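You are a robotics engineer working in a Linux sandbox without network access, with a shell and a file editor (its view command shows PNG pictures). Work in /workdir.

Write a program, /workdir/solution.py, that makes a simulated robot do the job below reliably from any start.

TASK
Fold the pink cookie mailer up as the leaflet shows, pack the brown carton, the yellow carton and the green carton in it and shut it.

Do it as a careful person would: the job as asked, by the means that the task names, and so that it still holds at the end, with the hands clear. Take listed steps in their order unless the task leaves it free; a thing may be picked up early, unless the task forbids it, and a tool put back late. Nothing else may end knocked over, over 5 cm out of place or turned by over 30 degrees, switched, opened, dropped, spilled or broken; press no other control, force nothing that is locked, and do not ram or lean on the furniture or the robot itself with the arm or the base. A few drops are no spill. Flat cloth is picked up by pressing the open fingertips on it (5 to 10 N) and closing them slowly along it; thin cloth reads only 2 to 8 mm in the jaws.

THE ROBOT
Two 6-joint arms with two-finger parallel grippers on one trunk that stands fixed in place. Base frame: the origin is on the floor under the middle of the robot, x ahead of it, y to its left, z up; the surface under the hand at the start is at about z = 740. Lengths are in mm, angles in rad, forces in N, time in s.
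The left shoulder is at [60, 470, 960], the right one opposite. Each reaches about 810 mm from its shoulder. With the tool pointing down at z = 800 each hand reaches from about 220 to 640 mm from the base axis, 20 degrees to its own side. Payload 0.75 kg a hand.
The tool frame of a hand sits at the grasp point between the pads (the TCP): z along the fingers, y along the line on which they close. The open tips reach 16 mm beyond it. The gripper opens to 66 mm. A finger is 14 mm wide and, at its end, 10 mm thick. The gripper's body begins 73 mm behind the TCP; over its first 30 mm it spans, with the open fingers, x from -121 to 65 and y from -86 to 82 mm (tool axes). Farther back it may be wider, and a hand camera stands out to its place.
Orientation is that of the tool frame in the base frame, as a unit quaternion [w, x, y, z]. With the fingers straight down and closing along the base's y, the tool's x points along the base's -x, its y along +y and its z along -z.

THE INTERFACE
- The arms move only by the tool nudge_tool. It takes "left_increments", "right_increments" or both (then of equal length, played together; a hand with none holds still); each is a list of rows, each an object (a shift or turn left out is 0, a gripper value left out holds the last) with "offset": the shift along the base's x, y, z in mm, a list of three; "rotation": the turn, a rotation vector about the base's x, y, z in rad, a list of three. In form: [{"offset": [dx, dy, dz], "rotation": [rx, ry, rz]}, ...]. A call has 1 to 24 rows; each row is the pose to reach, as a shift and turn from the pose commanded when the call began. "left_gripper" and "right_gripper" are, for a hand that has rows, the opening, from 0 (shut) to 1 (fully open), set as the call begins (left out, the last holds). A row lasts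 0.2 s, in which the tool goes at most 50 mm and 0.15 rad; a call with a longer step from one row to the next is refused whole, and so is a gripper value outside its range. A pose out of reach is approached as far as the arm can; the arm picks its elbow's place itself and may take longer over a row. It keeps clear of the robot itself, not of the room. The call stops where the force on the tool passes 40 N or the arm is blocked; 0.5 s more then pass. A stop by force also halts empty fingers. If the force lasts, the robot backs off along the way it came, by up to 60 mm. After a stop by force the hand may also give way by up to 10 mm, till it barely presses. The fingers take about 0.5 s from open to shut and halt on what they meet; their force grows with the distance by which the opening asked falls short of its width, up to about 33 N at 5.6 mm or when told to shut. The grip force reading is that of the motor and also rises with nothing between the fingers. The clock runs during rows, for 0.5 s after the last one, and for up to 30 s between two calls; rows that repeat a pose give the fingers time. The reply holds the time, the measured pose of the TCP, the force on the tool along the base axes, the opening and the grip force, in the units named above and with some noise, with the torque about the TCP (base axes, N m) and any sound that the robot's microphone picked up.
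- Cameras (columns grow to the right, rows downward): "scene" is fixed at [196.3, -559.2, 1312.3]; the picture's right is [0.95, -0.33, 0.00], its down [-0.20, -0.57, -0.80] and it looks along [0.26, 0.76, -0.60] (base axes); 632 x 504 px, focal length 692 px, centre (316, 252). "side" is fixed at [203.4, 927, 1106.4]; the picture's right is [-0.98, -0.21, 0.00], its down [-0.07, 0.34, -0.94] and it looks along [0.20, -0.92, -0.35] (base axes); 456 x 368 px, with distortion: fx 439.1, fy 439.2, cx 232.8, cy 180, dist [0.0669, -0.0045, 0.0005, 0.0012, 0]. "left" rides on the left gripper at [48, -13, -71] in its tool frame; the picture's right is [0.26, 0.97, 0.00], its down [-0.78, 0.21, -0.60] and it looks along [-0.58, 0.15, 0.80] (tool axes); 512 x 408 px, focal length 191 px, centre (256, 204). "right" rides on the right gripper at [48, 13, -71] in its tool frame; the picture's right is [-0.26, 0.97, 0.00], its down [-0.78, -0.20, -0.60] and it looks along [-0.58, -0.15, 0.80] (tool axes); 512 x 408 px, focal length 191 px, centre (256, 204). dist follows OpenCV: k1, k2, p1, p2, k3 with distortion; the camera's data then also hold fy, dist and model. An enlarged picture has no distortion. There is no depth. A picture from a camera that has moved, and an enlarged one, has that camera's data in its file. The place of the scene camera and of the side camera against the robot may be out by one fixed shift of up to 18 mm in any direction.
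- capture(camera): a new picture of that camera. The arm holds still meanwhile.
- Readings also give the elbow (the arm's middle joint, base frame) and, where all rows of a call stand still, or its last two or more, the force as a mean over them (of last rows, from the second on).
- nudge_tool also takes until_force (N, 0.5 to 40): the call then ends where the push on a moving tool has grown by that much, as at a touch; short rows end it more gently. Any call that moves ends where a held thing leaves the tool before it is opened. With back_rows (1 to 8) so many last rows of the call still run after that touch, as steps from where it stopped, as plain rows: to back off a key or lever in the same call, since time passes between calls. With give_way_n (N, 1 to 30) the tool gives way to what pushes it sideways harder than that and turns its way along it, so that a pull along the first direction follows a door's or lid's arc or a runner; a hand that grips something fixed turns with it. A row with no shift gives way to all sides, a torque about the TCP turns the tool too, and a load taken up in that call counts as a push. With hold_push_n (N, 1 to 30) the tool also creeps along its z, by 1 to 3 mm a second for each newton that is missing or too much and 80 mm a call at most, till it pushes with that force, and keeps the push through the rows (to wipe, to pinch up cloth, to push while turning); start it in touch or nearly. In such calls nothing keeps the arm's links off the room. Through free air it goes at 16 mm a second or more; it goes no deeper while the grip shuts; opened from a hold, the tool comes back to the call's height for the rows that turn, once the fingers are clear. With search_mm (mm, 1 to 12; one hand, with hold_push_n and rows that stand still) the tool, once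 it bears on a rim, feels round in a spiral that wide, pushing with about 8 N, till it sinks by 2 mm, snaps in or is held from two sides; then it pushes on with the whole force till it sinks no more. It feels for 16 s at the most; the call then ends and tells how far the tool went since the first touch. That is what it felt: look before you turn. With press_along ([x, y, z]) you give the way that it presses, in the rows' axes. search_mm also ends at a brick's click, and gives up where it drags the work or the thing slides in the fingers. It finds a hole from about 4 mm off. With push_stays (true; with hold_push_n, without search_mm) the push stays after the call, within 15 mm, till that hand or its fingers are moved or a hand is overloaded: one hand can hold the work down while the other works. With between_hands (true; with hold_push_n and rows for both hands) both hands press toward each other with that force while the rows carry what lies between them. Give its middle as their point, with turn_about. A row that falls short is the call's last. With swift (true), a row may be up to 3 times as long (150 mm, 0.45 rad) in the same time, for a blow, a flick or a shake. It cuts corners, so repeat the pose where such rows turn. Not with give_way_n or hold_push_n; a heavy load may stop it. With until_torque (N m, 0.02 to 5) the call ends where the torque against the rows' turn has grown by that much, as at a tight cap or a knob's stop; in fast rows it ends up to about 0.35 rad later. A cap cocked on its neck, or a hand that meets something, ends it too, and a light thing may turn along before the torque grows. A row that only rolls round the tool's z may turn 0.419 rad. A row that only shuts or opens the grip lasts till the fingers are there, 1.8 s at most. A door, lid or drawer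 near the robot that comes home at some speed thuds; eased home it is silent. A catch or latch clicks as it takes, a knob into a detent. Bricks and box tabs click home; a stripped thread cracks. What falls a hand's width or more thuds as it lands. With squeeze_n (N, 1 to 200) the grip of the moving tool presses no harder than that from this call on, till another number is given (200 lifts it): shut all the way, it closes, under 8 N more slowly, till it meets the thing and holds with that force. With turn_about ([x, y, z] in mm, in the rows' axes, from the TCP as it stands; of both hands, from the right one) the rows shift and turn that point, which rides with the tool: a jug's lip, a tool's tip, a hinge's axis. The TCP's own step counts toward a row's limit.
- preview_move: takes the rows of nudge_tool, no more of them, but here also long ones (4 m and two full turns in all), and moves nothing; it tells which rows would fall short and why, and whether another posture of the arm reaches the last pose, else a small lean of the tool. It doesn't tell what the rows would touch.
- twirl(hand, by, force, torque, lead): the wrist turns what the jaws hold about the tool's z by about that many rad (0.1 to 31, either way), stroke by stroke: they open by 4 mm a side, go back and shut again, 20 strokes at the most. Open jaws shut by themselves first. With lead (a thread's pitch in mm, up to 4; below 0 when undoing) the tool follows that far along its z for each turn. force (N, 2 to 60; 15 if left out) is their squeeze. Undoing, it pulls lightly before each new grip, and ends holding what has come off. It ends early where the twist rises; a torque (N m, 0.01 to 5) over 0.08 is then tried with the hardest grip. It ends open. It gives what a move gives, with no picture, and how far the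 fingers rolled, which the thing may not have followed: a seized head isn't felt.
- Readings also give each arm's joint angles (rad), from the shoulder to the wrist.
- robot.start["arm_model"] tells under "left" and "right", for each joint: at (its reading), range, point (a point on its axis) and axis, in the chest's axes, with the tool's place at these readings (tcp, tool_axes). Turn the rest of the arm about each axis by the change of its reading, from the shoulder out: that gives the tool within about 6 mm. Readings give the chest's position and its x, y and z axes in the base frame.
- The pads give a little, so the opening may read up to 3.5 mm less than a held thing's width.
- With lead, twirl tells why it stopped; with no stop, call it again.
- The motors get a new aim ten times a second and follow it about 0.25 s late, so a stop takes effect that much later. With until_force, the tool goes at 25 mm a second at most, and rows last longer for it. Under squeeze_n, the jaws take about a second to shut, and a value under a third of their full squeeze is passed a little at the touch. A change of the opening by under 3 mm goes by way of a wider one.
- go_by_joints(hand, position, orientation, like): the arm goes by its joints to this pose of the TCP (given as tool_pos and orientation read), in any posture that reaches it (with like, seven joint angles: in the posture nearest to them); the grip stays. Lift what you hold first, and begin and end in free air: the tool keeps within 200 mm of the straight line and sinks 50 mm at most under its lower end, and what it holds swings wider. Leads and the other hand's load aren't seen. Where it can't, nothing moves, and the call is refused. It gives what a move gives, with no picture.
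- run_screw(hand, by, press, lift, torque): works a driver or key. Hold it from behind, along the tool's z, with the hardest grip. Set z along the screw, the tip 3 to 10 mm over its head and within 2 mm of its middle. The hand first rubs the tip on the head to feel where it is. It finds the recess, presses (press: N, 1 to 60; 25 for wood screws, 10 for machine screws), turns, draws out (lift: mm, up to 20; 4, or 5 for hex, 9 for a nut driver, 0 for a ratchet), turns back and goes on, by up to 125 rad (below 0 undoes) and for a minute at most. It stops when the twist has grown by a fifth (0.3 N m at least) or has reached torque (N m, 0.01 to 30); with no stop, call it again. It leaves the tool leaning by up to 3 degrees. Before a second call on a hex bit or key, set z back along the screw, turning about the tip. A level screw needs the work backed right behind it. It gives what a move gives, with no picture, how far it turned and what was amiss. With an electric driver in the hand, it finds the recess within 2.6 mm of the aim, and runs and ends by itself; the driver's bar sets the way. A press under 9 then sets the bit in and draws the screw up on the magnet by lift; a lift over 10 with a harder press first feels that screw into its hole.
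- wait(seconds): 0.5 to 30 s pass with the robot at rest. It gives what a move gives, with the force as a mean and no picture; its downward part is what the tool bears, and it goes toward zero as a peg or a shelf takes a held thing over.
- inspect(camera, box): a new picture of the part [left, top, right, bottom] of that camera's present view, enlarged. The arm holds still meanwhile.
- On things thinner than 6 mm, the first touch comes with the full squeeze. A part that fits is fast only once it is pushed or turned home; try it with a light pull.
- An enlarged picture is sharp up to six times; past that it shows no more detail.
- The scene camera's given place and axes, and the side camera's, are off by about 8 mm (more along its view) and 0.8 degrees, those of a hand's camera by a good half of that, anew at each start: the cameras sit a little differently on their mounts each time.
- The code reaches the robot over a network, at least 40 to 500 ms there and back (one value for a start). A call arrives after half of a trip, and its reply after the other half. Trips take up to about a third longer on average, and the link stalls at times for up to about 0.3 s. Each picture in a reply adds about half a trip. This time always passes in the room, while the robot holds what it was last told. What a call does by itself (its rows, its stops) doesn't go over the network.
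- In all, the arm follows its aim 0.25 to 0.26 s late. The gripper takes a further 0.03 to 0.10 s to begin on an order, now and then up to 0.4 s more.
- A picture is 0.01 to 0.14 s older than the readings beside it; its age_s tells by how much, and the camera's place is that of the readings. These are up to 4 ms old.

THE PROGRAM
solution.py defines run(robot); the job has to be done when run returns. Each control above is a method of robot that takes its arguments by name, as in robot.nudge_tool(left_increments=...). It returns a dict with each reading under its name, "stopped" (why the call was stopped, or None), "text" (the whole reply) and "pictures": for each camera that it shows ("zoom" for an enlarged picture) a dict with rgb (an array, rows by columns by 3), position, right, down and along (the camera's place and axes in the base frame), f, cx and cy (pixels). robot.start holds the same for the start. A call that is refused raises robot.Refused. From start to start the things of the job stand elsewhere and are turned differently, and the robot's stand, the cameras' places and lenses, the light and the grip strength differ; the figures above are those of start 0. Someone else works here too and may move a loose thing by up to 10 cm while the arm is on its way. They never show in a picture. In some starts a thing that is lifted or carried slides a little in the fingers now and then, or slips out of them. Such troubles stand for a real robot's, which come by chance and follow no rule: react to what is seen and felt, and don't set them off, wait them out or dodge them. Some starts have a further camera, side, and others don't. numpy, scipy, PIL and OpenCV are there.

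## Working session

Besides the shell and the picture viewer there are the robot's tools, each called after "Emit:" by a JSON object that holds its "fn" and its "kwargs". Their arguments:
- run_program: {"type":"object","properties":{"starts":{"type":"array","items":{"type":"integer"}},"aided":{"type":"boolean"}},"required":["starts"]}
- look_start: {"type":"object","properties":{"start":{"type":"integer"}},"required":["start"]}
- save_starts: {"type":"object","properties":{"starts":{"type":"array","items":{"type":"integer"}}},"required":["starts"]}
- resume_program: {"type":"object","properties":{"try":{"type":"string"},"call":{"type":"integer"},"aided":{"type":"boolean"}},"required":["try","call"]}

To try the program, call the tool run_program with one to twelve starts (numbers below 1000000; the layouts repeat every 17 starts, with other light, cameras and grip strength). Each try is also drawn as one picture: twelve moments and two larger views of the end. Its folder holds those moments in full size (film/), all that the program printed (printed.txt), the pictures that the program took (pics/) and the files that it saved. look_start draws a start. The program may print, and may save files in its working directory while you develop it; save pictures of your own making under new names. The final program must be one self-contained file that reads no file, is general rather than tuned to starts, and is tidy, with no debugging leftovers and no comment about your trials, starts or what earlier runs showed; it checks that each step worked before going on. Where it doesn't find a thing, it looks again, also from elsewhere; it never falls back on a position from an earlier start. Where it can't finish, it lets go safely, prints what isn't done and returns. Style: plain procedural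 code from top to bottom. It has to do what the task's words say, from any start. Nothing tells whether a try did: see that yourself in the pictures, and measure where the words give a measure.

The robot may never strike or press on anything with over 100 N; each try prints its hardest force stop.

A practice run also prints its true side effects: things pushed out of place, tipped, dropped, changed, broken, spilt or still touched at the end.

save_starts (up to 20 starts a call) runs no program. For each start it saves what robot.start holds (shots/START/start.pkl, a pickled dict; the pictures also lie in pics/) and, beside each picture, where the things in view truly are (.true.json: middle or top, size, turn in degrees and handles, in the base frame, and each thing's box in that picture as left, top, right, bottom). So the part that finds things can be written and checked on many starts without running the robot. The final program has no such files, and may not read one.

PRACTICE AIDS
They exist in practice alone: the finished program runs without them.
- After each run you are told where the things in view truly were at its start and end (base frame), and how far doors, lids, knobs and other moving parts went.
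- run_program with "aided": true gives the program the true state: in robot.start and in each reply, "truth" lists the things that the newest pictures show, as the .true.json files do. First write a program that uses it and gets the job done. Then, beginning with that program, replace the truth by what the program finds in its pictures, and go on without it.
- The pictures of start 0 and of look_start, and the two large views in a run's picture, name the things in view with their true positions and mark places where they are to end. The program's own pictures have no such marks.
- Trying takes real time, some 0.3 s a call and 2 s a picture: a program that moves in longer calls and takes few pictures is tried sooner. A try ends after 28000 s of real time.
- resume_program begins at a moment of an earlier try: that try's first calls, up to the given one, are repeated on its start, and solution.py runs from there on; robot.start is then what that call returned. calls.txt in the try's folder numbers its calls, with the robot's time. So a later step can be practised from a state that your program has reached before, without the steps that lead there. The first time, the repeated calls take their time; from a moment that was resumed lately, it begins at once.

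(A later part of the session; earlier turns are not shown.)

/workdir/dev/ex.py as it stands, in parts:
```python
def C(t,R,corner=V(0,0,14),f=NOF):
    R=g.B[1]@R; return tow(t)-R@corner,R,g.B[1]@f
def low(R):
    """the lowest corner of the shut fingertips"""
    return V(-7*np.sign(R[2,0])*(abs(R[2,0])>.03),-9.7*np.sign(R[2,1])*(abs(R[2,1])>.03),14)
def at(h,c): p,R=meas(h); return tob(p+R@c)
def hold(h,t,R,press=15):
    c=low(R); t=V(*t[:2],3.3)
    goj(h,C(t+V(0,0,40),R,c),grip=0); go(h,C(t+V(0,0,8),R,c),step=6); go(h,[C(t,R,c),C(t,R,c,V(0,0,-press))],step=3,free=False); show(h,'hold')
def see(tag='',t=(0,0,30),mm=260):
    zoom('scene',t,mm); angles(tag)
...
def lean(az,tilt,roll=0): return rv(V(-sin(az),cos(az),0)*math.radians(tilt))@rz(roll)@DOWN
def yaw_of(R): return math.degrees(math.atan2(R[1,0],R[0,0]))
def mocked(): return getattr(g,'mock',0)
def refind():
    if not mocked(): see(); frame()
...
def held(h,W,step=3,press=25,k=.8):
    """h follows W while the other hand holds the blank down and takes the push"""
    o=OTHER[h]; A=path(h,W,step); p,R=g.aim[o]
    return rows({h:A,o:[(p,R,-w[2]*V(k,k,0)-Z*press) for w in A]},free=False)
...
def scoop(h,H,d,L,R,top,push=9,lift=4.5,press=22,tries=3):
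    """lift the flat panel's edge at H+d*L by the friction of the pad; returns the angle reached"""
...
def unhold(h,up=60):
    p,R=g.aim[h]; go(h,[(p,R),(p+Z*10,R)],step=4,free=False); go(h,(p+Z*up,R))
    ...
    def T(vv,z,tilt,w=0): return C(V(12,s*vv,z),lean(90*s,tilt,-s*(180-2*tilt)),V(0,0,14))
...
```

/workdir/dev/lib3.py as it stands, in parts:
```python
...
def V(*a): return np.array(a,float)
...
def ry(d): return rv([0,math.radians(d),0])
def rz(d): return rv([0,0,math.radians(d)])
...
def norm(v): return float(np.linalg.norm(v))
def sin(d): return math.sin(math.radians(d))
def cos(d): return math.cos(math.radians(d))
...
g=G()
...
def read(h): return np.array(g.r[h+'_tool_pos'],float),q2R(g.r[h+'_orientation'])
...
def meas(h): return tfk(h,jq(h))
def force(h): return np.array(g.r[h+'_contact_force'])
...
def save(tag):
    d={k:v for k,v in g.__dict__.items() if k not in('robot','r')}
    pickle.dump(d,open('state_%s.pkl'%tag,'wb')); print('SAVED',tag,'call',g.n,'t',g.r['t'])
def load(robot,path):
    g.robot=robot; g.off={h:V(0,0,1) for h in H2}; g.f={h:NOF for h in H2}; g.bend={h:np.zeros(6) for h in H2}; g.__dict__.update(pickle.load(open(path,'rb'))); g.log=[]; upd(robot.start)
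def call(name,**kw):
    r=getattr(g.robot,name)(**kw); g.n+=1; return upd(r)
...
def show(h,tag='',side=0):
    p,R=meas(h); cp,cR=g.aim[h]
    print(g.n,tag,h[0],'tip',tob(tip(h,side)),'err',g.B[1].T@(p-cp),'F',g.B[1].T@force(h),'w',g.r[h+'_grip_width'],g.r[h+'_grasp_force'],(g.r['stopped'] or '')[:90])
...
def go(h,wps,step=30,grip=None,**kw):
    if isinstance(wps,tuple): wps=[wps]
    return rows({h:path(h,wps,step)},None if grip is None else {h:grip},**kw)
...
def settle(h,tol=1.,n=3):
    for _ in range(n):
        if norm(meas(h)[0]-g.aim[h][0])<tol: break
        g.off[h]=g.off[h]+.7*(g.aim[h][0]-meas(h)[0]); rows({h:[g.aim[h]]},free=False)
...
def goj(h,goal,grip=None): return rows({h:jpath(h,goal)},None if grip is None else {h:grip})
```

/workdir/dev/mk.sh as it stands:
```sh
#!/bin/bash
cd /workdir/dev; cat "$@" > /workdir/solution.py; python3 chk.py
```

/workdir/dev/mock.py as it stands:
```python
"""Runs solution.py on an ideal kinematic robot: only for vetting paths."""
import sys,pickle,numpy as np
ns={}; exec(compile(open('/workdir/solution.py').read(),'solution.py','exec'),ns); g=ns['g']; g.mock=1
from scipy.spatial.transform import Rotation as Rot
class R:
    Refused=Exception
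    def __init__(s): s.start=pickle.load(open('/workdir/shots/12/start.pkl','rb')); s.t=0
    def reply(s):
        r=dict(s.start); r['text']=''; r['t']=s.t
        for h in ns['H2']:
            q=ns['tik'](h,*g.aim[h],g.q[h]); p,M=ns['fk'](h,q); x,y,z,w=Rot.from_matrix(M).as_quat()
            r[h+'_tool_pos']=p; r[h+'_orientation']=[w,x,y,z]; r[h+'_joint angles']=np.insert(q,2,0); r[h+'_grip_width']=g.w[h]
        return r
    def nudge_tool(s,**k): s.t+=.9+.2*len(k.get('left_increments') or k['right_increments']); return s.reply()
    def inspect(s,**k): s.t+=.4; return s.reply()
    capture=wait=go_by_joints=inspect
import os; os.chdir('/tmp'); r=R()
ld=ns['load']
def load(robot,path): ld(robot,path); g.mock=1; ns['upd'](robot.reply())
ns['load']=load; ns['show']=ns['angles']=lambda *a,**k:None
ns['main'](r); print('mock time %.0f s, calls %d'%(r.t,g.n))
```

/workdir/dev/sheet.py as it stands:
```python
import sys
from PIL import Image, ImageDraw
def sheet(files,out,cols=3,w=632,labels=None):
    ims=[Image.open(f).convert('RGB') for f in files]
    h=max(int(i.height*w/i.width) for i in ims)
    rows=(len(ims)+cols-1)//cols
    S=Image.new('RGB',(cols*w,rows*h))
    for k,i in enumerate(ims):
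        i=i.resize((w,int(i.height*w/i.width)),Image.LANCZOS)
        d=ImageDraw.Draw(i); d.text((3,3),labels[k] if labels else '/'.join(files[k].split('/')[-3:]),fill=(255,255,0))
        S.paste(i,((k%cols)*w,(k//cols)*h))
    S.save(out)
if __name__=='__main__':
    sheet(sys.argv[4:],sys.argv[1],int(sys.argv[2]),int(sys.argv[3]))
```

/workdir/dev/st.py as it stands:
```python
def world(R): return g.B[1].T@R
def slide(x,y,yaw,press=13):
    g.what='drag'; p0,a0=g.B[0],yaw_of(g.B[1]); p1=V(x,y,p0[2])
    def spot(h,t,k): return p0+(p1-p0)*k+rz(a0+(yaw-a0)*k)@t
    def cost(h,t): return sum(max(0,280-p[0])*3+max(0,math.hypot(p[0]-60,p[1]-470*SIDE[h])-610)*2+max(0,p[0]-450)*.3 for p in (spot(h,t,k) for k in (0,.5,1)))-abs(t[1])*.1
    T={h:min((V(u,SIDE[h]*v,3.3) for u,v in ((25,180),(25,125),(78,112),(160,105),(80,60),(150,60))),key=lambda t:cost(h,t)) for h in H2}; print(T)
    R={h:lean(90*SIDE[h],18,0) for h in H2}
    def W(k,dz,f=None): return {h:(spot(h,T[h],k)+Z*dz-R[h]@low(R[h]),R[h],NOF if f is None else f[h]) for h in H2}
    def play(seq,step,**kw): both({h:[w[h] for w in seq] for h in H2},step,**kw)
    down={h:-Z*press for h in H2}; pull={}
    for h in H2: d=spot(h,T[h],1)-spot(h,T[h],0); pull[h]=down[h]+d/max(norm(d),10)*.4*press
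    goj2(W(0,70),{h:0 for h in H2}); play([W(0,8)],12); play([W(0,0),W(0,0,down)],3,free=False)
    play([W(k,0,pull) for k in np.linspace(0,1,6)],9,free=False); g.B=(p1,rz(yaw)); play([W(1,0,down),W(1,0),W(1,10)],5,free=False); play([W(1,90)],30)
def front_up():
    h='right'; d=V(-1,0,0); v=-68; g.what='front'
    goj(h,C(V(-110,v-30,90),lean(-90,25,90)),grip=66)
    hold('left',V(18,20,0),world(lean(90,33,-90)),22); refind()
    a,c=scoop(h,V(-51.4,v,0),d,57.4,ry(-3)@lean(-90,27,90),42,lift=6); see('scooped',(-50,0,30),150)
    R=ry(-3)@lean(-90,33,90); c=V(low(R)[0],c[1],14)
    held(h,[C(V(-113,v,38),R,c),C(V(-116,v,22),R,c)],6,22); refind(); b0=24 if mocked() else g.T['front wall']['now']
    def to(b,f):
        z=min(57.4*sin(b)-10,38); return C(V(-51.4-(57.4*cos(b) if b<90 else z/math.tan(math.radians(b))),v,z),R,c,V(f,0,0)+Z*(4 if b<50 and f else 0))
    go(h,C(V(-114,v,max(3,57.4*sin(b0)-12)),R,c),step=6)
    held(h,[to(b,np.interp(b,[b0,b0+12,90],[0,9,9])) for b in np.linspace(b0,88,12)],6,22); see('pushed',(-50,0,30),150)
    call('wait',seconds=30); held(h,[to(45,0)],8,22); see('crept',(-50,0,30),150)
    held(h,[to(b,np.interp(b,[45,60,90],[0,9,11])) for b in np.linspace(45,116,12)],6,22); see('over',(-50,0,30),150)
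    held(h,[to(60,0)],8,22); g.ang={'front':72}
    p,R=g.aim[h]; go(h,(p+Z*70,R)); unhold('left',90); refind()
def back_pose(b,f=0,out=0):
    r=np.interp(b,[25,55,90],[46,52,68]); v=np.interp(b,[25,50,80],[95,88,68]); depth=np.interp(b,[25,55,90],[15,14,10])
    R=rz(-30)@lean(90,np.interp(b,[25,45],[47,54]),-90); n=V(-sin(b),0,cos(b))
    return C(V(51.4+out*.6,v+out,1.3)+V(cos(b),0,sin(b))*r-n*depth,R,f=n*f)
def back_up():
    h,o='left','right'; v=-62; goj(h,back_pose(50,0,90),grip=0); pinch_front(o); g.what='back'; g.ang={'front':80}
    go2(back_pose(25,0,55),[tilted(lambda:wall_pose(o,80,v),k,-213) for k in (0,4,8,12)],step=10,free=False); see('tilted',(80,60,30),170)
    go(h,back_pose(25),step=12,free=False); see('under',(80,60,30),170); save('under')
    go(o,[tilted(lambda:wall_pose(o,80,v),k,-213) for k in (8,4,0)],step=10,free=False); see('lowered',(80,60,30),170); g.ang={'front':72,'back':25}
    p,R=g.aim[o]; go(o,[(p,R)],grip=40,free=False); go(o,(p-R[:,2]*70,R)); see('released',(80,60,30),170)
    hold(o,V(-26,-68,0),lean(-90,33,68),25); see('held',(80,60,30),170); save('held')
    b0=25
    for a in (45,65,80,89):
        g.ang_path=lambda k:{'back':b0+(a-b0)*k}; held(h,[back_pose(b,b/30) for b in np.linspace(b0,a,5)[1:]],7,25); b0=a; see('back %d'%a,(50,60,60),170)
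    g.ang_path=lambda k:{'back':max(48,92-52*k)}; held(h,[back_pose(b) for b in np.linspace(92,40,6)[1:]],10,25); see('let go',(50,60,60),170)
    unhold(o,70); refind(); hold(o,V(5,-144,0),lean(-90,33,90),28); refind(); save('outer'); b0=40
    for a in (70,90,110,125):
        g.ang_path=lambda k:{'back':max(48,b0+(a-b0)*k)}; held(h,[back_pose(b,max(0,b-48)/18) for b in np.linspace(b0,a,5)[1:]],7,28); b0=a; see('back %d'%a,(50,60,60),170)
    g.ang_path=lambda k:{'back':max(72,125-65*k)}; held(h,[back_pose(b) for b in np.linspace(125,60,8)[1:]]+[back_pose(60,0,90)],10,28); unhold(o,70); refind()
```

Emit:
{"fn": "resume_program", "kwargs": {"try": "031_start12", "call": 44, "aided": true}}

```text
start 12: the program crashed; ended at 295 s after 74 calls; force stops 0; side effects: order box right side is still touched; picture: runs/067_start12/film.png
truly, at the start (base frame, mm): pink cookie mailer middle [359.0, 110.0, 741.0], turned -81.0 degrees; brown carton middle [499.0, -126.0, 754.0], turned -180.0 degrees; pink cookie mailer inside top [363.0, 111.0, 743.0], turned -81.0 degrees; yellow carton middle [381.0, -163.0, 754.0], turned 39.0 degrees; green carton middle [273.0, -218.0, 754.0], turned 24.0 degrees; orange star disc middle [368.0, -436.0, 760.0], turned -90.0 degrees; blue clover disc middle [448.0, -436.0, 760.0], turned -90.0 degrees; pink cookie mailer right inner wall middle [386.0, -74.0, 741.0], turned to -0.0 degrees (shut 90.0, open 0.0); wooden disc rest middle [368.0, -436.0, 749.0], turned -90.0 degrees; yellow flower disc middle [288.0, -436.0, 760.0], turned -90.0 degrees; pink cookie mailer right wall top middle [382.0, -43.0, 741.0], turned to -0.0 degrees (shut 90.0, open 0.0); pink cookie mailer front wall middle [279.0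, 99.0, 741.0], turned to 0.0 degrees (shut 90.0, open 0.0); red press knob middle [543.0, -436.0, 754.0], turned -90.0 degrees; pink cookie mailer left front ear middle [264.0, 210.0, 741.0], turned to -0.0 degrees (shut 90.0, open 0.0); pink cookie mailer right outer wall middle [377.0, -11.0, 741.0], turned to -0.0 degrees (shut 90.0, open 0.0); pink cookie mailer right front ear middle [297.0, -12.0, 741.0], turned to -0.0 degrees (shut 90.0, open 0.0)
truly, at the end (base frame, mm): pink cookie mailer middle [319.0, 88.0, 743.0], turned -57.0 degrees; brown carton middle [499.0, -126.0, 754.0], turned -180.0 degrees; pink cookie mailer inside top [323.0, 90.0, 744.0], turned -57.0 degrees; yellow carton middle [381.0, -163.0, 754.0], turned 39.0 degrees; green carton middle [273.0, -218.0, 754.0], turned 24.0 degrees; pink cookie mailer right wall top middle [402.0, -42.0, 741.0], turned to 1.3 degrees (shut 90.0, open 0.0); pink cookie mailer right outer wall middle [385.0, -15.0, 741.0], turned to 0.7 degrees (shut 90.0, open 0.0); pink cookie mailer left back ear middle [328.0, 222.0, 758.0], turned to 36.5 degrees (shut 90.0, open 0.0); pink cookie mailer right inner wall middle [419.0, -69.0, 743.0], turned to 1.0 degrees (shut 90.0, open 0.0); pink cookie mailer left lid wing middle [398.0, 261.0, 745.0], turned to 1.1 degrees (shut 90.0, open 0.0); pink cookie mailer right front ear middle [327.0, -40.0, 767.0], turned to 0.1 degrees (shut 90.0, open 0.0); pink cookie mailer right back ear middle [446.0, 36.0, 742.0], turned to 1.4 degrees (shut 90.0, open 0.0); pink cookie mailer left outer wall middle [253.0, 191.0, 743.0], turned to -3.3 degrees (shut 90.0, open 0.0); pink cookie mailer left wall top middle [236.0, 219.0, 742.0], turned to 1.3 degrees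 (shut 90.0, open 0.0); pink cookie mailer back wall middle [387.0, 132.0, 743.0], turned to 0.1 degrees (shut 90.0, open 0.0); pink cookie mailer lid middle [454.0, 174.0, 743.0], turned to -0.2 degrees (shut 90.0, open 0.0)
truly, parts that move: pink cookie mailer right inner wall turns from 90 (shut) to 0 (open) degrees: -0 at the start, -0 to 1.2 on the way, 1 at the end; pink cookie mailer right wall top turns from 90 (shut) to 0 (open) degrees: -0 at the start, -0.4 to 1.5 on the way, 1.3 at the end; pink cookie mailer front wall turns from 90 (shut) to 0 (open) degrees: 0 at the start, 0 to 125 on the way, 66.7 at the end; pink cookie mailer left front ear turns from 90 (shut) to 0 (open) degrees: -0 at the start, -1.1 to -0 on the way, -0.6 at the end; pink cookie mailer right outer wall turns from 90 (shut) to 0 (open) degrees: -0 at the start, -0 to 2.5 on the way, 0.7 at the end; pink cookie mailer right front ear turns from 90 (shut) to 0 (open) degrees: -0 at the start, -0 to 0.1 on the way, 0.1 at the end; pink cookie mailer left inner wall turns from 90 (shut) to 0 (open) degrees: -0 at the start, -4.4 to 1.3 on the way, 1.3 at the end; pink cookie mailer left wall top turns from 90 (shut) to 0 (open) degrees: -0 at the start, -5.5 to 1.3 on the way, 1.3 at the end
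 
56  ANG  [310.0, 111.0, 741.0] 26.0 0
down [-117.6  -68.7   -0.9] [ 1.6  1.8 11.6]
push [-107.8  -72.2    1. ] [-17.3  -6.5   0.7]
lifted 34.330749326753065 54.159022647170325 [-17.7  -5.3   1.8]
66 scooped ANG fw=34 [310.0, 113.0, 741.0] 28.0 0
68  ANG fw=13 [310.0, 113.0, 741.0] 28.0 0
71 pushed ANG fw=95 [311.0, 114.0, 741.0] 30.0 0
74 crept ANG fw=58 [309.0, 112.0, 741.0] 31.0 0
76 over ANG fw=125 [309.0, 112.0, 741.0] 32.0 0
81  ANG fw=67 [310.0, 112.0, 741.0] 32.0 0
SAVED front call 81 t 230.6
87 pinched r tip [-55.1 -59.2  28.4] err [1.  2.8 0.6] F [-3.8 -2.9  1.8] w 2.5 32.7 
89 tilted ANG fw=76 liw=-4 low=-25 lwt=-6 [314.0, 108.0, 780.0] 31.0 12
91 under ANG fw=76 liw=-4 low=-24 lwt=-5 [317.0, 107.0, 780.0] 31.0 13
SAVED under call 91 t 251.8
93 lowered ANG fw=92 lbe=27 low=-4 [317.0, 110.0, 755.0] 29.0 12
96 released ANG fw=67 lbe=12 low=-8 [319.0, 90.0, 748.0] 32.0 3
100 hold r tip [-33.5 -60.6   5.5] err [-1.1 -1.1 -3.3] F [ 5.2  2.4 24.3] w 0.0 25.8 
101 held ANG fw=67 lbe=25 [320.0, 88.0, 741.0] 32.0 0
SAVED held call 101 t 270.2
103 back 45 ANG bw=6 fw=67 lbe=50 [320.0, 88.0, 741.0] 32.0 0
105 back 65 ANG bw=5 fw=67 lbe=75 [319.0, 88.0, 741.0] 32.0 0
107 back 80 ANG fw=67 lbe=39 [319.0, 88.0, 741.0] 32.0 0
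109 back 89 ANG fw=67 lbe=39 [319.0, 88.0, 741.0] 33.0 0
111 let go ANG fw=67 lbe=37 [319.0, 88.0, 741.0] 32.0 0
114  ANG fw=67 lbe=37 [319.0, 88.0, 742.0] 32.0 1
117 hold r tip [   4.5 -137.7    5.9] err [-0.6  0.3 -1.3] F [10.2  1.9 26.5] w 0.0 26.1 
118  ANG fw=67? lbe=36 low=-3 [319.0, 88.0, 743.0] 33.0 1
Traceback (most recent call last):
  File "solution.py", line 164, in run
    try: main(robot); pickle.dump((g.arm,g.log),open('log.pkl','wb'))
         ~~~~^^^^^^^
  File "solution.py", line 600, in main
    back_up(); save('back')
    ~~~~~~~^^
  File "solution.py", line 592, in back_up
    unhold(o,70); refind(); hold(o,V(5,-144,0),lean(-90,33,90),28); refind(); save('outer'); b0=40
                                                                              ~~~~^^^^^^^^^
  File "solution.py", line 63, in save
    pickle.dump(d,open('state_%s.pkl'%tag,'wb')); print('SAVED',tag,'call',g.n,'t',g.r['t'])
    ~~~~~~~~~~~^^^^^^^^^^^^^^^^^^^^^^^^^^^^^^^^^
AttributeError: Can't get local object 'back_up.<locals>.<lambda>'
```

```bash
cd /workdir; head -12 runs/067_start12/printed.txt | cut -c1-160; python3 dev/sheet.py v/a.png 4 420 $(ls runs/067_start12/pics/*zoom.png | tail -13 | head -12)
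```

```text
{'left': array([ 78. , 112. ,   3.3]), 'right': array([  25. , -180. ,    3.3])}
51  ANG  [310.0, 111.0, 742.0] 26.0 0
SAVED slid call 51 t 141.3
55 hold l tip [15.1 15.1  7.1] err [-0.4  0.5 -0. ] F [ 2.2 -4.9 19.7] w 0.0 26.2 
56  ANG  [310.0, 111.0, 741.0] 26.0 0
down [-117.6  -68.7   -0.9] [ 1.6  1.8 11.6]
push [-107.8  -72.2    1. ] [-17.3  -6.5   0.7]
lifted 34.330749326753065 54.159022647170325 [-17.7  -5.3   1.8]
66 scooped ANG fw=34 [310.0, 113.0, 741.0] 28.0 0
68  ANG fw=13 [310.0, 113.0, 741.0] 28.0 0
71 pushed ANG fw=95 [311.0, 114.0, 741.0] 30.0 0
74 crept ANG fw=58 [309.0, 112.0, 741.0] 31.0 0
```

View /workdir/v/a.png

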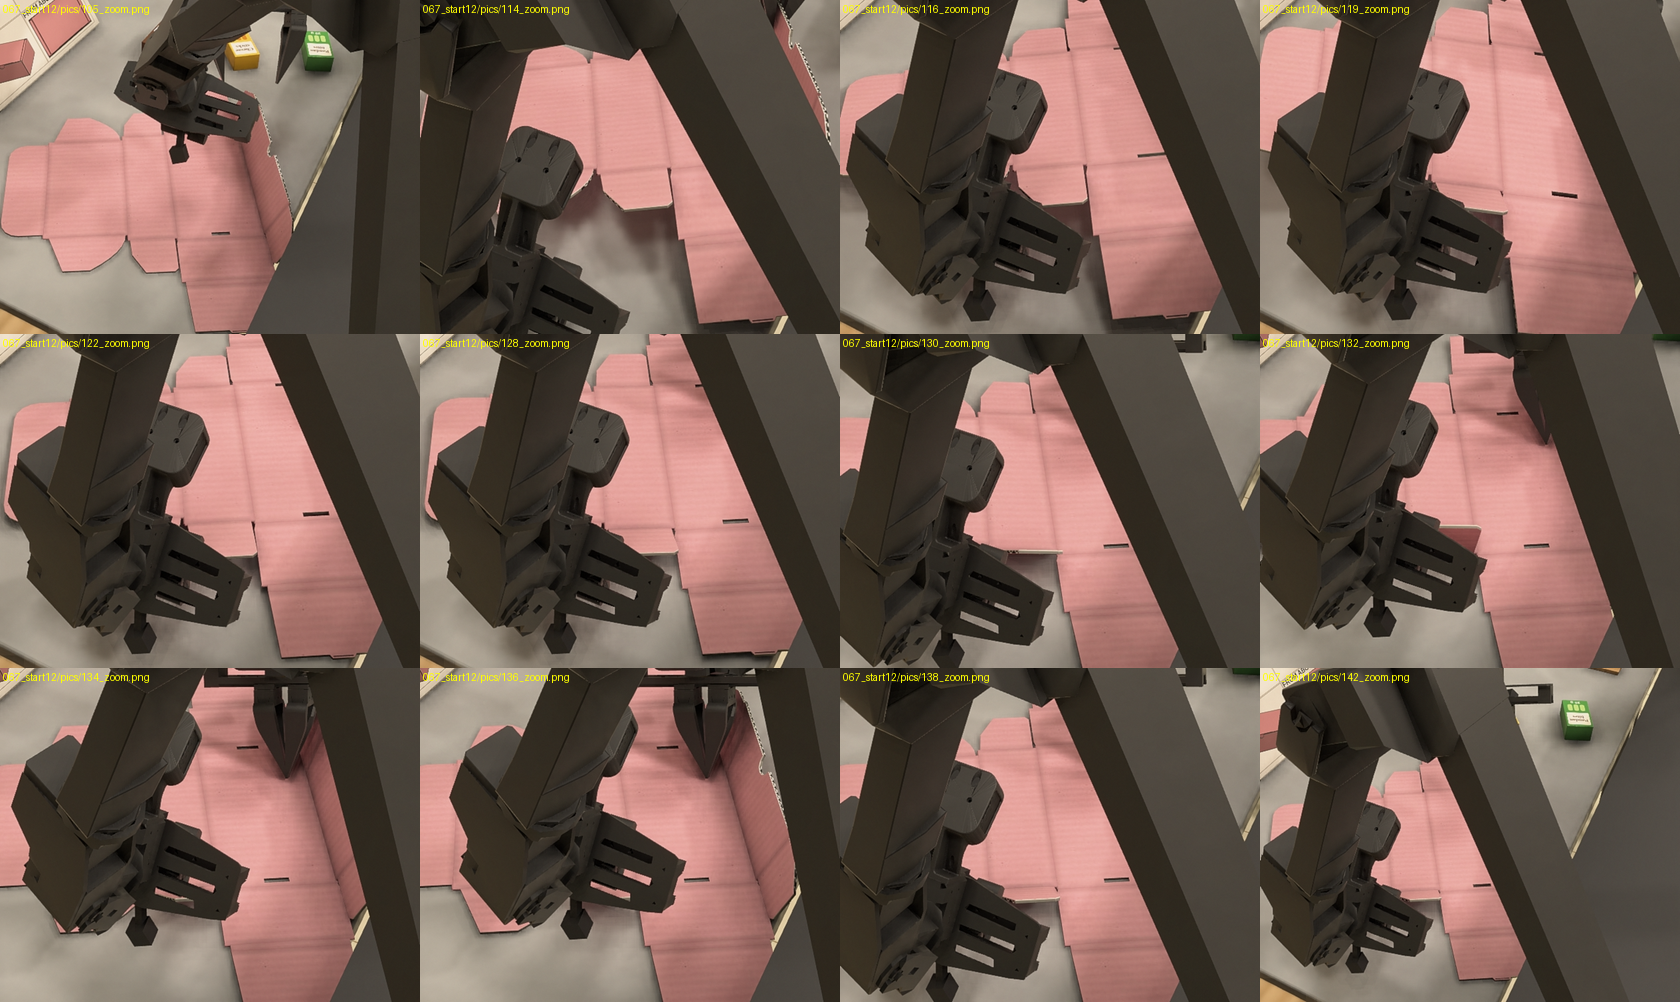

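```bash
cd /workdir/dev; python3 - <<'E'
s=open('st.py').read()
s=s[:s.index('def front_up')]+'''def front_up():
    h='left'; d=V(-1,0,0); v=68; g.what='front'
    goj(h,C(V(-110,v+30,90),lean(90,25,-90)),grip=66)
    hold('right',V(18,-20,0),world(lean(-90,33,90)),22); refind()
    a,c=scoop(h,V(-51.4,v,0),d,57.4,ry(-3)@lean(90,27,-90),45,lift=6); see('scooped',(-50,0,30),150)
    R=ry(-3)@lean(90,33,-90); c=V(low(R)[0],c[1],14)
    held(h,[C(V(-113,v,38),R,c),C(V(-116,v,22),R,c)],6,22); refind(); b0=24 if mocked() else g.T['front wall']['now']
    def to(b,f):
        z=min(57.4*sin(b)-10,38); return C(V(-51.4-(57.4*cos(b) if b<90 else z/math.tan(math.radians(b))),v,z),R,c,V(f,0,0)+Z*(4 if b<50 and f else 0))
    go(h,C(V(-114,v,max(3,57.4*sin(b0)-12)),R,c),step=6)
    held(h,[to(b,np.interp(b,[b0,b0+12,90],[0,9,10])) for b in np.linspace(b0,112,16)],6,22); see('over',(-50,0,30),150)
    held(h,[to(55,0)],8,22); g.ang={'front':65}
    p,R=g.aim[h]; go(h,(p+Z*50,R)); unhold('right',90); refind()
def reared(theta,pitch,v=62,s=27,push=0,turn=0):
    G=ry(pitch); Q=ry(theta)
    return C(V(51.4,0,1.35)+Q@V(-102.8,0,0)+G@V(0,v,s),G@lean(90,30,-90),f=Q@V(push,0,turn))
def carry(h,pose,x,y,yaw):
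    p0,a0=g.B[0],yaw_of(g.B[1]); W=[]
    for k in np.linspace(0,1,5)[1:]: g.B=(p0+(V(x,y,p0[2])-p0)*k,rz(a0+(yaw-a0)*k)); W.append(pose())
    go(h,W,step=12,free=False)
def back_up():
    h,o='left','right'; g.what='back'; p,R,_=reared(0,0)
    goj(h,(p+Z*45+g.B[1]@V(-9,0,0),R),grip=66); go(h,(p+g.B[1]@V(-9,0,0),R),step=10); settle(h); go(h,[(p+g.B[1]@V(-9,0,0),R)],grip=0,free=False); show(h,'pinched'); g.ang={'front':90}
    go(h,reared(0,0),free=False); carry(h,lambda:reared(0,0),294,150,-15); see('turned')
    hold(o,V(96,-60,0),ry(18)@lean(-90,15,0),20); save('held')
    pitch=lambda b:np.interp(b,[0,90,127],[0,10,27])
    b0=0
    for a in (30,60,90):
        held(h,[reared(b,pitch(b),push=np.interp(b,[0,70,90],[2,3,12]),turn=min(3.5,b/12)) for b in np.linspace(b0,a,6)[1:]],8,20,0); b0=a; see('rear %d'%a,(50,0,60),200); show(h)
    unhold(o,20); go(o,C(V(190,-190,130),lean(-90,15,0))); see('alone',(50,0,60),200); save('alone')
    for a in (110,126):
        go(h,[reared(b,pitch(b),push=np.interp(b,[90,126],[12,6]),turn=4) for b in np.linspace(b0,a,5)[1:]],step=8,free=False); b0=a; see('rear %d'%a,(50,0,60),200); show(h)
    call('wait',seconds=30); see('waited',(50,0,60),200)
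    for a in (80,40,0):
        go(h,[reared(b,pitch(b),push=np.interp(b,[60,90,110,126],[0,6,8,6])) for b in np.linspace(b0,a,7)[1:]],step=12,free=False); b0=a; see('down %d'%a,(50,0,60),200)
    g.ang={'front':90,'back':78}; carry(h,lambda:reared(0,0),350,100,0); save('moved')
    go(h,[reared(0,k)[:2]+(-Z*4,) for k in (10,20,28)],step=8,free=False); see('front over'); call('wait',seconds=30)
    go(h,[reared(0,k) for k in (15,0,-10)],step=8,free=False); go(h,[reared(0,-10)],grip=50,free=False); p,R=g.aim[h]; go(h,(p-R[:,2]*70,R)); refind()
'''
open('st.py','w').write(s)
s=open('lib3.py').read()
s=s.replace("if k not in('robot','r')}","if k not in('robot','r','ang_path')}")
open('lib3.py','w').write(s)
E
cat > e.py <<'E'
def main(robot):
    load(robot,'/workdir/runs/031_start12/state_cal.pkl'); g.leaf=570; g.ang={}; g.off={h:V(0,0,1) for h in H2}
    slide(297,150,-35); refind(); save('slid')
    front_up(); save('front')
    back_up(); save('back')
E
./mk.sh lib3.py model.py vis1.py cal2.py coll.py ex.py st.py e.py; python3 mock.py | grep -E 'VET|REACH|mock|Err|left' | sed -E 's/ [lr]:(tip|finger)-(front|fearL) -?[0-9]+@[0-9/]+//g' | grep -vE 'VET [0-9]+ [a-z]+$'
```

```text
{'left': array([ 25. , 180. ,   3.3]), 'right': array([  78. , -112. ,    3.3])}
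   VET 63 front l:d405-r:d405 9@20/21
   VET 73 back l:rail-stand 4@3/4Traceback (most recent call last):
  File "/workdir/dev/mock.py", line 21, in <module>
    ns['main'](r); print('mock time %.0f s, calls %d'%(r.t,g.n))
    ~~~~~~~~~~^^^
  File "solution.py", line 604, in main
    back_up(); save('back')
    ~~~~~~~^^
  File "solution.py", line 586, in back_up
    hold(o,V(96,-60,0),ry(18)@lean(-90,15,0),20); save('held')
    ~~~~^^^^^^^^^^^^^^^^^^^^^^^^^^^^^^^^^^^^^^^^
  File "solution.py", line 444, in hold
    goj(h,C(t+V(0,0,40),R,c),grip=0); go(h,C(t+V(0,0,8),R,c),step=6); go(h,[C(t,R,c),C(t,R,c,V(0,0,-press))],step=3,free=False); show(h,'hold')
    ~~~^^^^^^^^^^^^^^^^^^^^^^^^^^^^^
  File "solution.py", line 187, in goj
    def goj(h,goal,grip=None): return rows({h:jpath(h,goal)},None if grip is None else {h:grip})
                                              ~~~~~^^^^^^^^
  File "solution.py", line 184, in jpath
    if q is None: raise SystemError('out of reach %s %s'%(h,goal[0]))
                  ^^^^^^^^^^^^^^^^^^^^^^^^^^^^^^^^^^^^^^^^^^^^^^^^^^^
SystemError: out of reach right [371.   73.2 802.4]
```

```bash
cd /workdir/dev; sed -i 's/hold(o,V(96,-60,0),ry(18)@lean(-90,15,0),20)/hold(o,V(96,-72,0),ry(16)@lean(-90,20,0),20)/; s/294,150,-15/298,135,-16/; s/G@lean(90,30,-90)/G@lean(90,25,-90)/; s/C(V(190,-190,130),lean(-90,15,0))/C(V(130,-200,120),lean(-90,15,0))/' st.py;  ./mk.sh lib3.py model.py vis1.py cal2.py coll.py ex.py st.py e.py; python3 mock.py 2>&1| grep -E 'VET|REACH|mock|Err|left' | sed -E 's/ [lr]:(tip|finger)-(front|fearL) -?[0-9]+@[0-9/]+//g' | grep -vE 'VET [0-9]+ [a-z]+$'
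```

```text
{'left': array([ 25. , 180. ,   3.3]), 'right': array([  78. , -112. ,    3.3])}
   VET 63 front l:d405-r:d405 9@20/21
   VET 69 back l:d405-r:d405 10@1/2
   VET 70 back l:d405-r:d405 12@0/5
   VET 73 back l:rail-stand 9@3/4
   VET 98 back l:rail-stand 9@10/11
   VET 100 back l:rail-stand 11@0/8
   VET 101 back l:rail-lid -5@4/6 l:plate-lid -4@5/6 l:rail-wingL -12@5/6 l:plate-wingL -4@4/6 l:rail-bearL -1@5/6
   VET 104 back l:rail-lid -5@0/8 l:plate-lid -4@0/8 l:rail-wingL -7@0/8 l:plate-wingL -4@0/8 l:plate-stand 10@7/8
   VET 105 back l:plate-stand 10@0/1
   VET 106 back l:rail-stand 10@0/3
mock time 121 s, calls 107
```

Emit:
{"fn": "resume_program", "kwargs": {"try": "031_start12", "call": 44, "aided": true}}

```text
start 12: the program ran to its end; ended at 188 s after 28 calls; force stops 1, the hardest at 43 N; side effects: order box is still touched; picture: runs/068_start12/film.png
truly, at the start (base frame, mm): pink cookie mailer middle [359.0, 110.0, 741.0], turned -81.0 degrees; brown carton middle [499.0, -126.0, 754.0], turned -180.0 degrees; pink cookie mailer inside top [363.0, 111.0, 743.0], turned -81.0 degrees; yellow carton middle [381.0, -163.0, 754.0], turned 39.0 degrees; green carton middle [273.0, -218.0, 754.0], turned 24.0 degrees; orange star disc middle [368.0, -436.0, 760.0], turned -90.0 degrees; blue clover disc middle [448.0, -436.0, 760.0], turned -90.0 degrees; pink cookie mailer right inner wall middle [386.0, -74.0, 741.0], turned to -0.0 degrees (shut 90.0, open 0.0); wooden disc rest middle [368.0, -436.0, 749.0], turned -90.0 degrees; yellow flower disc middle [288.0, -436.0, 760.0], turned -90.0 degrees; pink cookie mailer right wall top middle [382.0, -43.0, 741.0], turned to -0.0 degrees (shut 90.0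, open 0.0); pink cookie mailer front wall middle [279.0, 99.0, 741.0], turned to 0.0 degrees (shut 90.0, open 0.0); red press knob middle [543.0, -436.0, 754.0], turned -90.0 degrees; pink cookie mailer left front ear middle [264.0, 210.0, 741.0], turned to -0.0 degrees (shut 90.0, open 0.0); pink cookie mailer right outer wall middle [377.0, -11.0, 741.0], turned to -0.0 degrees (shut 90.0, open 0.0); pink cookie mailer right front ear middle [297.0, -12.0, 741.0], turned to -0.0 degrees (shut 90.0, open 0.0)
truly, at the end (base frame, mm): pink cookie mailer middle [316.0, 125.0, 741.0], turned -135.0 degrees; brown carton middle [499.0, -126.0, 754.0], turned -180.0 degrees; pink cookie mailer inside top [319.0, 122.0, 743.0], turned -135.0 degrees; yellow carton middle [381.0, -163.0, 754.0], turned 39.0 degrees; green carton middle [273.0, -218.0, 754.0], turned 24.0 degrees; pink cookie mailer left front ear middle [341.0, 260.0, 750.0], turned to 0.0 degrees (shut 90.0, open 0.0); pink cookie mailer back wall middle [373.0, 68.0, 742.0], turned to 0.0 degrees (shut 90.0, open 0.0); pink cookie mailer front wall middle [261.0, 181.0, 750.0], turned to 17.1 degrees (shut 90.0, open 0.0); pink cookie mailer left outer wall middle [403.0, 211.0, 742.0], turned to 0.2 degrees (shut 90.0, open 0.0); pink cookie mailer right outer wall middle [229.0, 39.0, 742.0], turned to 0.1 degrees (shut 90.0, open 0.0); pink cookie mailer left wall top middle [426.0, 234.0, 742.0], turned to -0.3 degrees (shut 90.0, open 0.0); pink cookie mailer right back ear middle [292.0, -10.0, 742.0], turned to 1.1 degrees (shut 90.0, open 0.0); pink cookie mailer right front ear middle [182.0, 101.0, 750.0], turned to -0.1 degrees (shut 90.0, open 0.0); pink cookie mailer left inner wall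 middle [449.0, 256.0, 742.0], turned to 0.2 degrees (shut 90.0, open 0.0); pink cookie mailer right wall top middle [206.0, 16.0, 742.0], turned to 0.1 degrees (shut 90.0, open 0.0); pink cookie mailer left back ear middle [452.0, 148.0, 742.0], turned to 0.0 degrees (shut 90.0, open 0.0)
truly, parts that move: pink cookie mailer right inner wall turns from 90 (shut) to 0 (open) degrees: -0 at the start, -0 to -0 on the way, -0 at the end; pink cookie mailer right wall top turns from 90 (shut) to 0 (open) degrees: -0 at the start, -0 to 0.2 on the way, 0.1 at the end; pink cookie mailer front wall turns from 90 (shut) to 0 (open) degrees: 0 at the start, 0 to 40.7 on the way, 17.1 at the end; pink cookie mailer left front ear turns from 90 (shut) to 0 (open) degrees: -0 at the start, -0 to -0 on the way, 0 at the end; pink cookie mailer right outer wall turns from 90 (shut) to 0 (open) degrees: -0 at the start, -0 to 0.9 on the way, 0.1 at the end; pink cookie mailer right front ear turns from 90 (shut) to 0 (open) degrees: -0 at the start, -11.8 to -0 on the way, -0.1 at the end; pink cookie mailer left inner wall turns from 90 (shut) to 0 (open) degrees: -0 at the start, -0 to 0.4 on the way, 0.2 at the end; pink cookie mailer left wall top turns from 90 (shut) to 0 (open) degrees: -0 at the start, -0.4 to -0 on the way, -0.3 at the end
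{'left': array([ 25. , 180. ,   3.3]), 'right': array([  78. , -112. ,    3.3])}
51  ANG  [301.0, 148.0, 742.0] -28.0 0
SAVED slid call 51 t 143.4
55 hold r tip [ 14.3 -15.4   6.8] err [-0.9 -0.6 -0.3] F [ 0.3  9.7 24.7] w 0.0 25.5 
56  ANG  [300.0, 148.0, 741.0] -28.0 0
down [-115.    68.4    0.6] [1.1 0.4 5.7]
push [-107.4   71.5    0.5] [-11.9  -0.1  -1.6]
lifted 57.14712441198547 51.591206880588025 [ 0.   0.4 -3.3]
66 scooped ANG fw=9 [299.0, 148.0, 741.0] -29.0 0
68  ANG fw=9 [298.0, 148.0, 741.0] -29.0 0
   > stopped in row 5 (right hand): the force on the tool passed its limit at 43 N (the readings are from after the stop); the commanded pose is now the measured one
ABORT stopped in row 5 (right hand): the force on the tool passed its limit at 43 N (the readings are from after the stop); the commanded pose is now the measured one
71  l tip [-16.7  71.9  38.4] err [0. 0. 0.] F [ 1.5 -0.6 -0.3] w 65.7 0.1 stopped in row 5 (right hand): the force on the tool passed its limit at 43 N (the reading
71  r tip [ 18.5 -17.    7.5] err [0. 0. 0.] F [-0.4  4.9 -0.1] w 0.0 0.0 stopped in row 5 (right hand): the force on the tool passed its limit at 43 N (the reading
72 abort ANG fw=17 [316.0, 125.0, 741.0] -45.0 0
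```

```bash
cd /workdir/dev; python3 - <<'E'
s=open('st.py').read()
a=s.index('def front_up'); b=s.index('def reared')
s=s[:a]+'''def wall_now(name,mock): return mock if mocked() else g.T[name]['now']
def front_up():
    h='left'; v=68; g.what='front'; R=ry(-3)@lean(90,28,-90); c=V(low(R)[0],-33,14)
    def pad(u,z,fu=0,fz=0): return C(V(u,v,z),R,c,V(fu,0,fz))
    goj(h,pad(-120,60),grip=66)
    hold('right',V(18,-20,0),world(lean(-90,33,90)),22)
    for k in range(8):
        refind(); b0=wall_now('front wall',(0,9,25,65)[min(k,3)])
        if b0>55: break
        e=-51.4-57.4*cos(b0); gap=min(57.4*sin(b0),18); z0=57.4*sin(b0)-gap
        go(h,pad(e-8,z0+7),step=7); go(h,pad(e-7,z0+3),step=2); settle(h)
        if b0<6:
            go(h,[pad(e-7,1),pad(e-7,1,0,-5)],step=2,free=False)
            held(h,[pad(e,1,3,-6),pad(e+1,1,8,-8),pad(e+1,1,8,-20)],4,22); print('push',at(h,c),g.B[1].T@force(h))
            W=[pad(e+1,1,11,0)]+[pad(-51.4-56*cos(b),1+56*sin(b),11*cos(b)+2*sin(b),3*cos(b)-11*sin(b)) for b in (5,10,20,30,40)]; top=40
        else:
            top=115 if b0>14 else 68
            def z(b): return max(.5,57.4*sin(b)-gap) if b<=70 else np.interp(b,[70,95],[54-gap,36])
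            W=[pad(e-3,z(b0))]+[pad(-51.4-(57.4*cos(b) if b<90 else z(b)/math.tan(math.radians(b))),z(b),np.interp(b,[b0,b0+8,60,90,115],[4,7,7,7,9])) for b in np.linspace(b0,top,14)]
        held(h,W,6,22); print('lifted',at(h,c),g.B[1].T@force(h),g.B[1].T@force('right')); see('',(-50,0,30),150)
        a=at(h,c); held(h,[pad(a[0]-15,min(a[2],38)),pad(-118 if top<90 else -95,min(a[2],38))],10,22)
    g.ang={'front':65}; p,R=g.aim[h]; go(h,(p+Z*50,R)); unhold('right',90); refind()
'''+s[b:]
s=s.replace("play([W(k,0,pull) for k in np.linspace(0,1,6)],9,free=False); g.B=(p1,rz(yaw)); play([W(1,0,down),W(1,0),W(1,10)],5,free=False)",
"""grab={h:meas(h)[0]-W(0,0)[h][0] for h in H2}; play([W(k,0,pull) for k in np.linspace(0,1,6)],9,free=False); E=W(1,0,pull)
    for _ in range(3):
        miss={h:(W(1,0)[h][0]+grab[h]-meas(h)[0])*V(1,1,0) for h in H2}; print('miss',miss,force('left'),force('right'))
        if max(norm(m) for m in miss.values())<3: break
        E={h:(E[h][0]+miss[h],*E[h][1:]) for h in H2}; play([E],5,free=False)
    g.B=(p1,rz(yaw)); play([W(1,0,down),W(1,0),W(1,10)],5,free=False)""")
open('st.py','w').write(s)
E
./mk.sh lib3.py model.py vis1.py cal2.py coll.py ex.py st.py e.py; python3 mock.py 2>&1| grep -E 'VET|REACH|mock|Err' | sed -E 's/ [lr]:(tip|finger)-(front|fearL) -?[0-9]+@[0-9/]+//g' | grep -vE 'VET [0-9]+ [a-z]+$' | head -12
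```

```text
   VET 68 front l:d405-r:d405 -5@23/24
   VET 70 front l:d405-r:d405 -2@0/8
   VET 74 back l:d405-r:d405 10@0/1
   VET 75 back l:d405-r:d405 12@0/5
   VET 78 back l:rail-stand 9@3/4
   VET 103 back l:rail-stand 9@10/11
   VET 105 back l:rail-stand 11@0/8
   VET 106 back l:rail-lid -5@4/6 l:plate-lid -4@5/6 l:rail-wingL -12@5/6 l:plate-wingL -4@4/6 l:rail-bearL -1@5/6
   VET 109 back l:rail-lid -5@0/8 l:plate-lid -4@0/8 l:rail-wingL -7@0/8 l:plate-wingL -4@0/8 l:plate-stand 10@7/8
   VET 110 back l:plate-stand 10@0/1
   VET 111 back l:rail-stand 10@0/3
mock time 131 s, calls 112
```

Emit:
{"fn": "resume_program", "kwargs": {"try": "031_start12", "call": 44, "aided": true}}

```text
start 12: the program ran to its end; ended at 347 s after 90 calls; force stops 0; side effects: none; picture: runs/069_start12/film.png
truly, at the start (base frame, mm): pink cookie mailer middle [359.0, 110.0, 741.0], turned -81.0 degrees; brown carton middle [499.0, -126.0, 754.0], turned -180.0 degrees; pink cookie mailer inside top [363.0, 111.0, 743.0], turned -81.0 degrees; yellow carton middle [381.0, -163.0, 754.0], turned 39.0 degrees; green carton middle [273.0, -218.0, 754.0], turned 24.0 degrees; orange star disc middle [368.0, -436.0, 760.0], turned -90.0 degrees; blue clover disc middle [448.0, -436.0, 760.0], turned -90.0 degrees; pink cookie mailer right inner wall middle [386.0, -74.0, 741.0], turned to -0.0 degrees (shut 90.0, open 0.0); wooden disc rest middle [368.0, -436.0, 749.0], turned -90.0 degrees; yellow flower disc middle [288.0, -436.0, 760.0], turned -90.0 degrees; pink cookie mailer right wall top middle [382.0, -43.0, 741.0], turned to -0.0 degrees (shut 90.0, open 0.0); pink cookie mailer front wall middle [279.0, 99.0, 741.0], turned to 0.0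 degrees (shut 90.0, open 0.0); red press knob middle [543.0, -436.0, 754.0], turned -90.0 degrees; pink cookie mailer left front ear middle [264.0, 210.0, 741.0], turned to -0.0 degrees (shut 90.0, open 0.0); pink cookie mailer right outer wall middle [377.0, -11.0, 741.0], turned to -0.0 degrees (shut 90.0, open 0.0); pink cookie mailer right front ear middle [297.0, -12.0, 741.0], turned to -0.0 degrees (shut 90.0, open 0.0)
truly, at the end (base frame, mm): pink cookie mailer middle [345.0, 106.0, 741.0], turned -90.0 degrees; brown carton middle [499.0, -126.0, 754.0], turned -180.0 degrees; pink cookie mailer inside top [349.0, 106.0, 743.0], turned -90.0 degrees; yellow carton middle [381.0, -163.0, 754.0], turned 39.0 degrees; green carton middle [273.0, -218.0, 754.0], turned 24.0 degrees; pink cookie mailer left front ear middle [282.0, 218.0, 767.0], turned to 0.1 degrees (shut 90.0, open 0.0); pink cookie mailer front wall middle [283.0, 105.0, 768.0], turned to 68.7 degrees (shut 90.0, open 0.0); pink cookie mailer left outer wall middle [344.0, 228.0, 742.0], turned to 0.5 degrees (shut 90.0, open 0.0); pink cookie mailer right lid wing middle [444.0, 3.0, 839.0], turned to 0.7 degrees (shut 90.0, open 0.0); pink cookie mailer left wall top middle [344.0, 260.0, 742.0], turned to -0.1 degrees (shut 90.0, open 0.0); pink cookie mailer right inner wall middle [346.0, -81.0, 742.0], turned to -0.0 degrees (shut 90.0, open 0.0); pink cookie mailer left inner wall middle [343.0, 292.0, 742.0], turned to 0.1 degrees (shut 90.0, open 0.0); pink cookie mailer right wall top middle [346.0, -49.0, 742.0], turned to 0.1 degrees (shut 90.0, open 0.0); pink cookie mailer right back ear middle [409.0, -6.0, 766.0], turned to 0.5 degrees (shut 90.0, open 0.0); pink cookie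 mailer left back ear middle [407.0, 218.0, 766.0], turned to 0.6 degrees (shut 90.0, open 0.0); pink cookie mailer right outer wall middle [345.0, -17.0, 742.0], turned to 0.4 degrees (shut 90.0, open 0.0)
truly, parts that move: pink cookie mailer right inner wall turns from 90 (shut) to 0 (open) degrees: -0 at the start, -0 to -0 on the way, -0 at the end; pink cookie mailer right wall top turns from 90 (shut) to 0 (open) degrees: -0 at the start, -0 to 0.2 on the way, 0.1 at the end; pink cookie mailer front wall turns from 90 (shut) to 0 (open) degrees: 0 at the start, -12.1 to 119.9 on the way, 68.7 at the end; pink cookie mailer left front ear turns from 90 (shut) to 0 (open) degrees: -0 at the start, -0 to 0.2 on the way, 0.1 at the end; pink cookie mailer right outer wall turns from 90 (shut) to 0 (open) degrees: -0 at the start, -0.3 to 1.1 on the way, 0.4 at the end; pink cookie mailer right front ear turns from 90 (shut) to 0 (open) degrees: -0 at the start, -29.5 to 1 on the way, -12.2 at the end; pink cookie mailer left inner wall turns from 90 (shut) to 0 (open) degrees: -0 at the start, -0 to 0.4 on the way, 0.1 at the end; pink cookie mailer left wall top turns from 90 (shut) to 0 (open) degrees: -0 at the start, -0.4 to -0 on the way, -0.1 at the end
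 151.0, 742.0] -29.0 0
SAVED slid call 54 t 147.6
58 hold r tip [ 13.4 -15.8   6.5] err [-1.5 -0.8 -0.6] F [-2.1  4.7 21.9] w 0.0 25.8 
59  ANG  [303.0, 151.0, 741.0] -29.0 0
push [-109.7   69.6    0.1] [-4.7  1.2 25.1]
lifted [-84.4  70.7  39.9] [-0.7 -0.  -3.2] [ 7.9  4.6 23.5]
65  ANG fw=9 [304.0, 150.0, 741.0] -31.0 0
67  ANG fw=9 [304.0, 150.0, 741.0] -31.0 0
lifted [-85.7  74.1  34.9] [-24.    7.2  -8.2] [11.3 -7.6 27.8]
74  ANG fw=42 rfe=-9 [309.0, 147.0, 742.0] -34.0 0
76  ANG fw=17 [309.0, 147.0, 741.0] -35.0 0
lifted [-40.7  71.8  38.2] [-24.5   5.2  11.7] [14.7 -3.8 24.7]
81  ANG fw=76 rfe=-29 [321.0, 135.0, 741.0] -42.0 0
83  ANG fw=40 rfe=-6 [323.0, 136.0, 741.0] -43.0 0
lifted [-29.9  69.7  39. ] [-8.7 -0.1  1.2] [ 7.9  0.4 14.1]
87  ANG fw=120 rfe=-10 [321.0, 138.0, 741.0] -47.0 0
89  ANG fw=72 rfe=-3 [321.0, 138.0, 741.0] -47.0 0
93  ANG fw=64 rfe=-7 [325.0, 137.0, 742.0] -47.0 0
SAVED front call 93 t 219.5
98 pinched l tip [-59.6  60.1  30.4] err [ 0.7 -1.8  2. ] F [2.1 2.5 6.1] w 2.8 32.8 
101 turned ANG fw=89 rfe=-8 [295.0, 140.0, 742.0] -16.0 0
104 hold r tip [ 90.8 -64.3   5.9] err [ 0.7 -1.4 -2.5] F [ 1.4  5.7 15. ] w 0.0 25.4 
SAVED held call 104 t 239.7
106 rear 30 ANG bw=25 fw=66 rfe=-8? [300.0, 139.0, 767.0] -16.0 27
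106  l tip [-34.   62.2  78.9] err [ 2.   0.2 -0.8] F [-2.1 -3.2 -5.7] w 2.8 33.5 
108 rear 60 ANG bw=56 fw=40 rfe=-8? [318.0, 135.0, 785.0] -17.0 56
108  l tip [  4.2  62.9 116.9] err [ 1.   0.9 -0.3] F [-9.3  3.6  2. ] w 2.8 33.0 
110 rear 90 ANG bw=86 fw=15 rfe=-8? [342.0, 127.0, 793.0] -17.0 86
110  l tip [ 55.6  61.3 132.8] err [-0.4 -0.7  2. ] F [-6.7  2.  15.4] w 2.5 33.4 
114 alone ANG bw=85 fw=16 rfe=-12 [345.0, 125.0, 793.0] -15.0 85
SAVED alone call 114 t 255.6
116 rear 110 ANG bw=105 fw=4 rfe=-12 [364.0, 120.0, 791.0] -15.0 105
116  l tip [ 98.1  61.6 128.1] err [ 2.5 -0.3  4.7] F [-3.2  2.  14.4] w 2.8 32.8 
118 rear 126 ANG bw=105? fw=-11 rfe=-12 [369.0, 119.0, 782.0] -15.0 128
118  l tip [125.5  62.2 109.1] err [1.6 0.4 0.3] F [-4.5  1.1  7.2] w 2.8 33.3 
120 waited ANG bw=105? fw=-12 rfe=-12 [369.0, 119.0, 782.0] -15.0 129
122 down 80 ANG bw=89 fw=10 rfe=-12 [326.0, 131.0, 793.0] -15.0 89
124 down 40 ANG bw=66 fw=54 rfe=-12? [302.0, 136.0, 775.0] -16.0 40
126 down 0 ANG bw=66 fw=90 rfe=-12? [291.0, 140.0, 742.0] -16.0 0
SAVED moved call 127 t 307.4
129 front over ANG bw=64 fw=117 rfe=-12? [346.0, 106.0, 742.0] 1.0 0
134  ANG bw=64? fw=69 rfe=-12? [345.0, 106.0, 741.0] 0.0 0
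SAVED back call 134 t 346.2
```

```bash
cd /workdir; ls shots/*/pics/*side.png | tr '\n' ' '; python3 dev/sheet.py v/a.png 3 560 start0/pics/000_side.png shots/12/pics/000_scene.png $(ls shots/*/pics/*side.png | sed -n '2,3p') $(ls runs/069_start12/pics/*zoom.png | sed -n '6p;8p')
```

```text
shots/0/pics/000_side.png shots/1/pics/000_side.png shots/10/pics/000_side.png shots/11/pics/000_side.png shots/12/pics/000_side.png shots/13/pics/000_side.png shots/14/pics/000_side.png shots/15/pics/000_side.png shots/16/pics/000_side.png shots/2/pics/000_side.png shots/3/pics/000_side.png shots/4/pics/000_side.png shots/5/pics/000_side.png shots/6/pics/000_side.png shots/7/pics/000_side.png shots/8/pics/000_side.png shots/9/pics/000_side.png 
```

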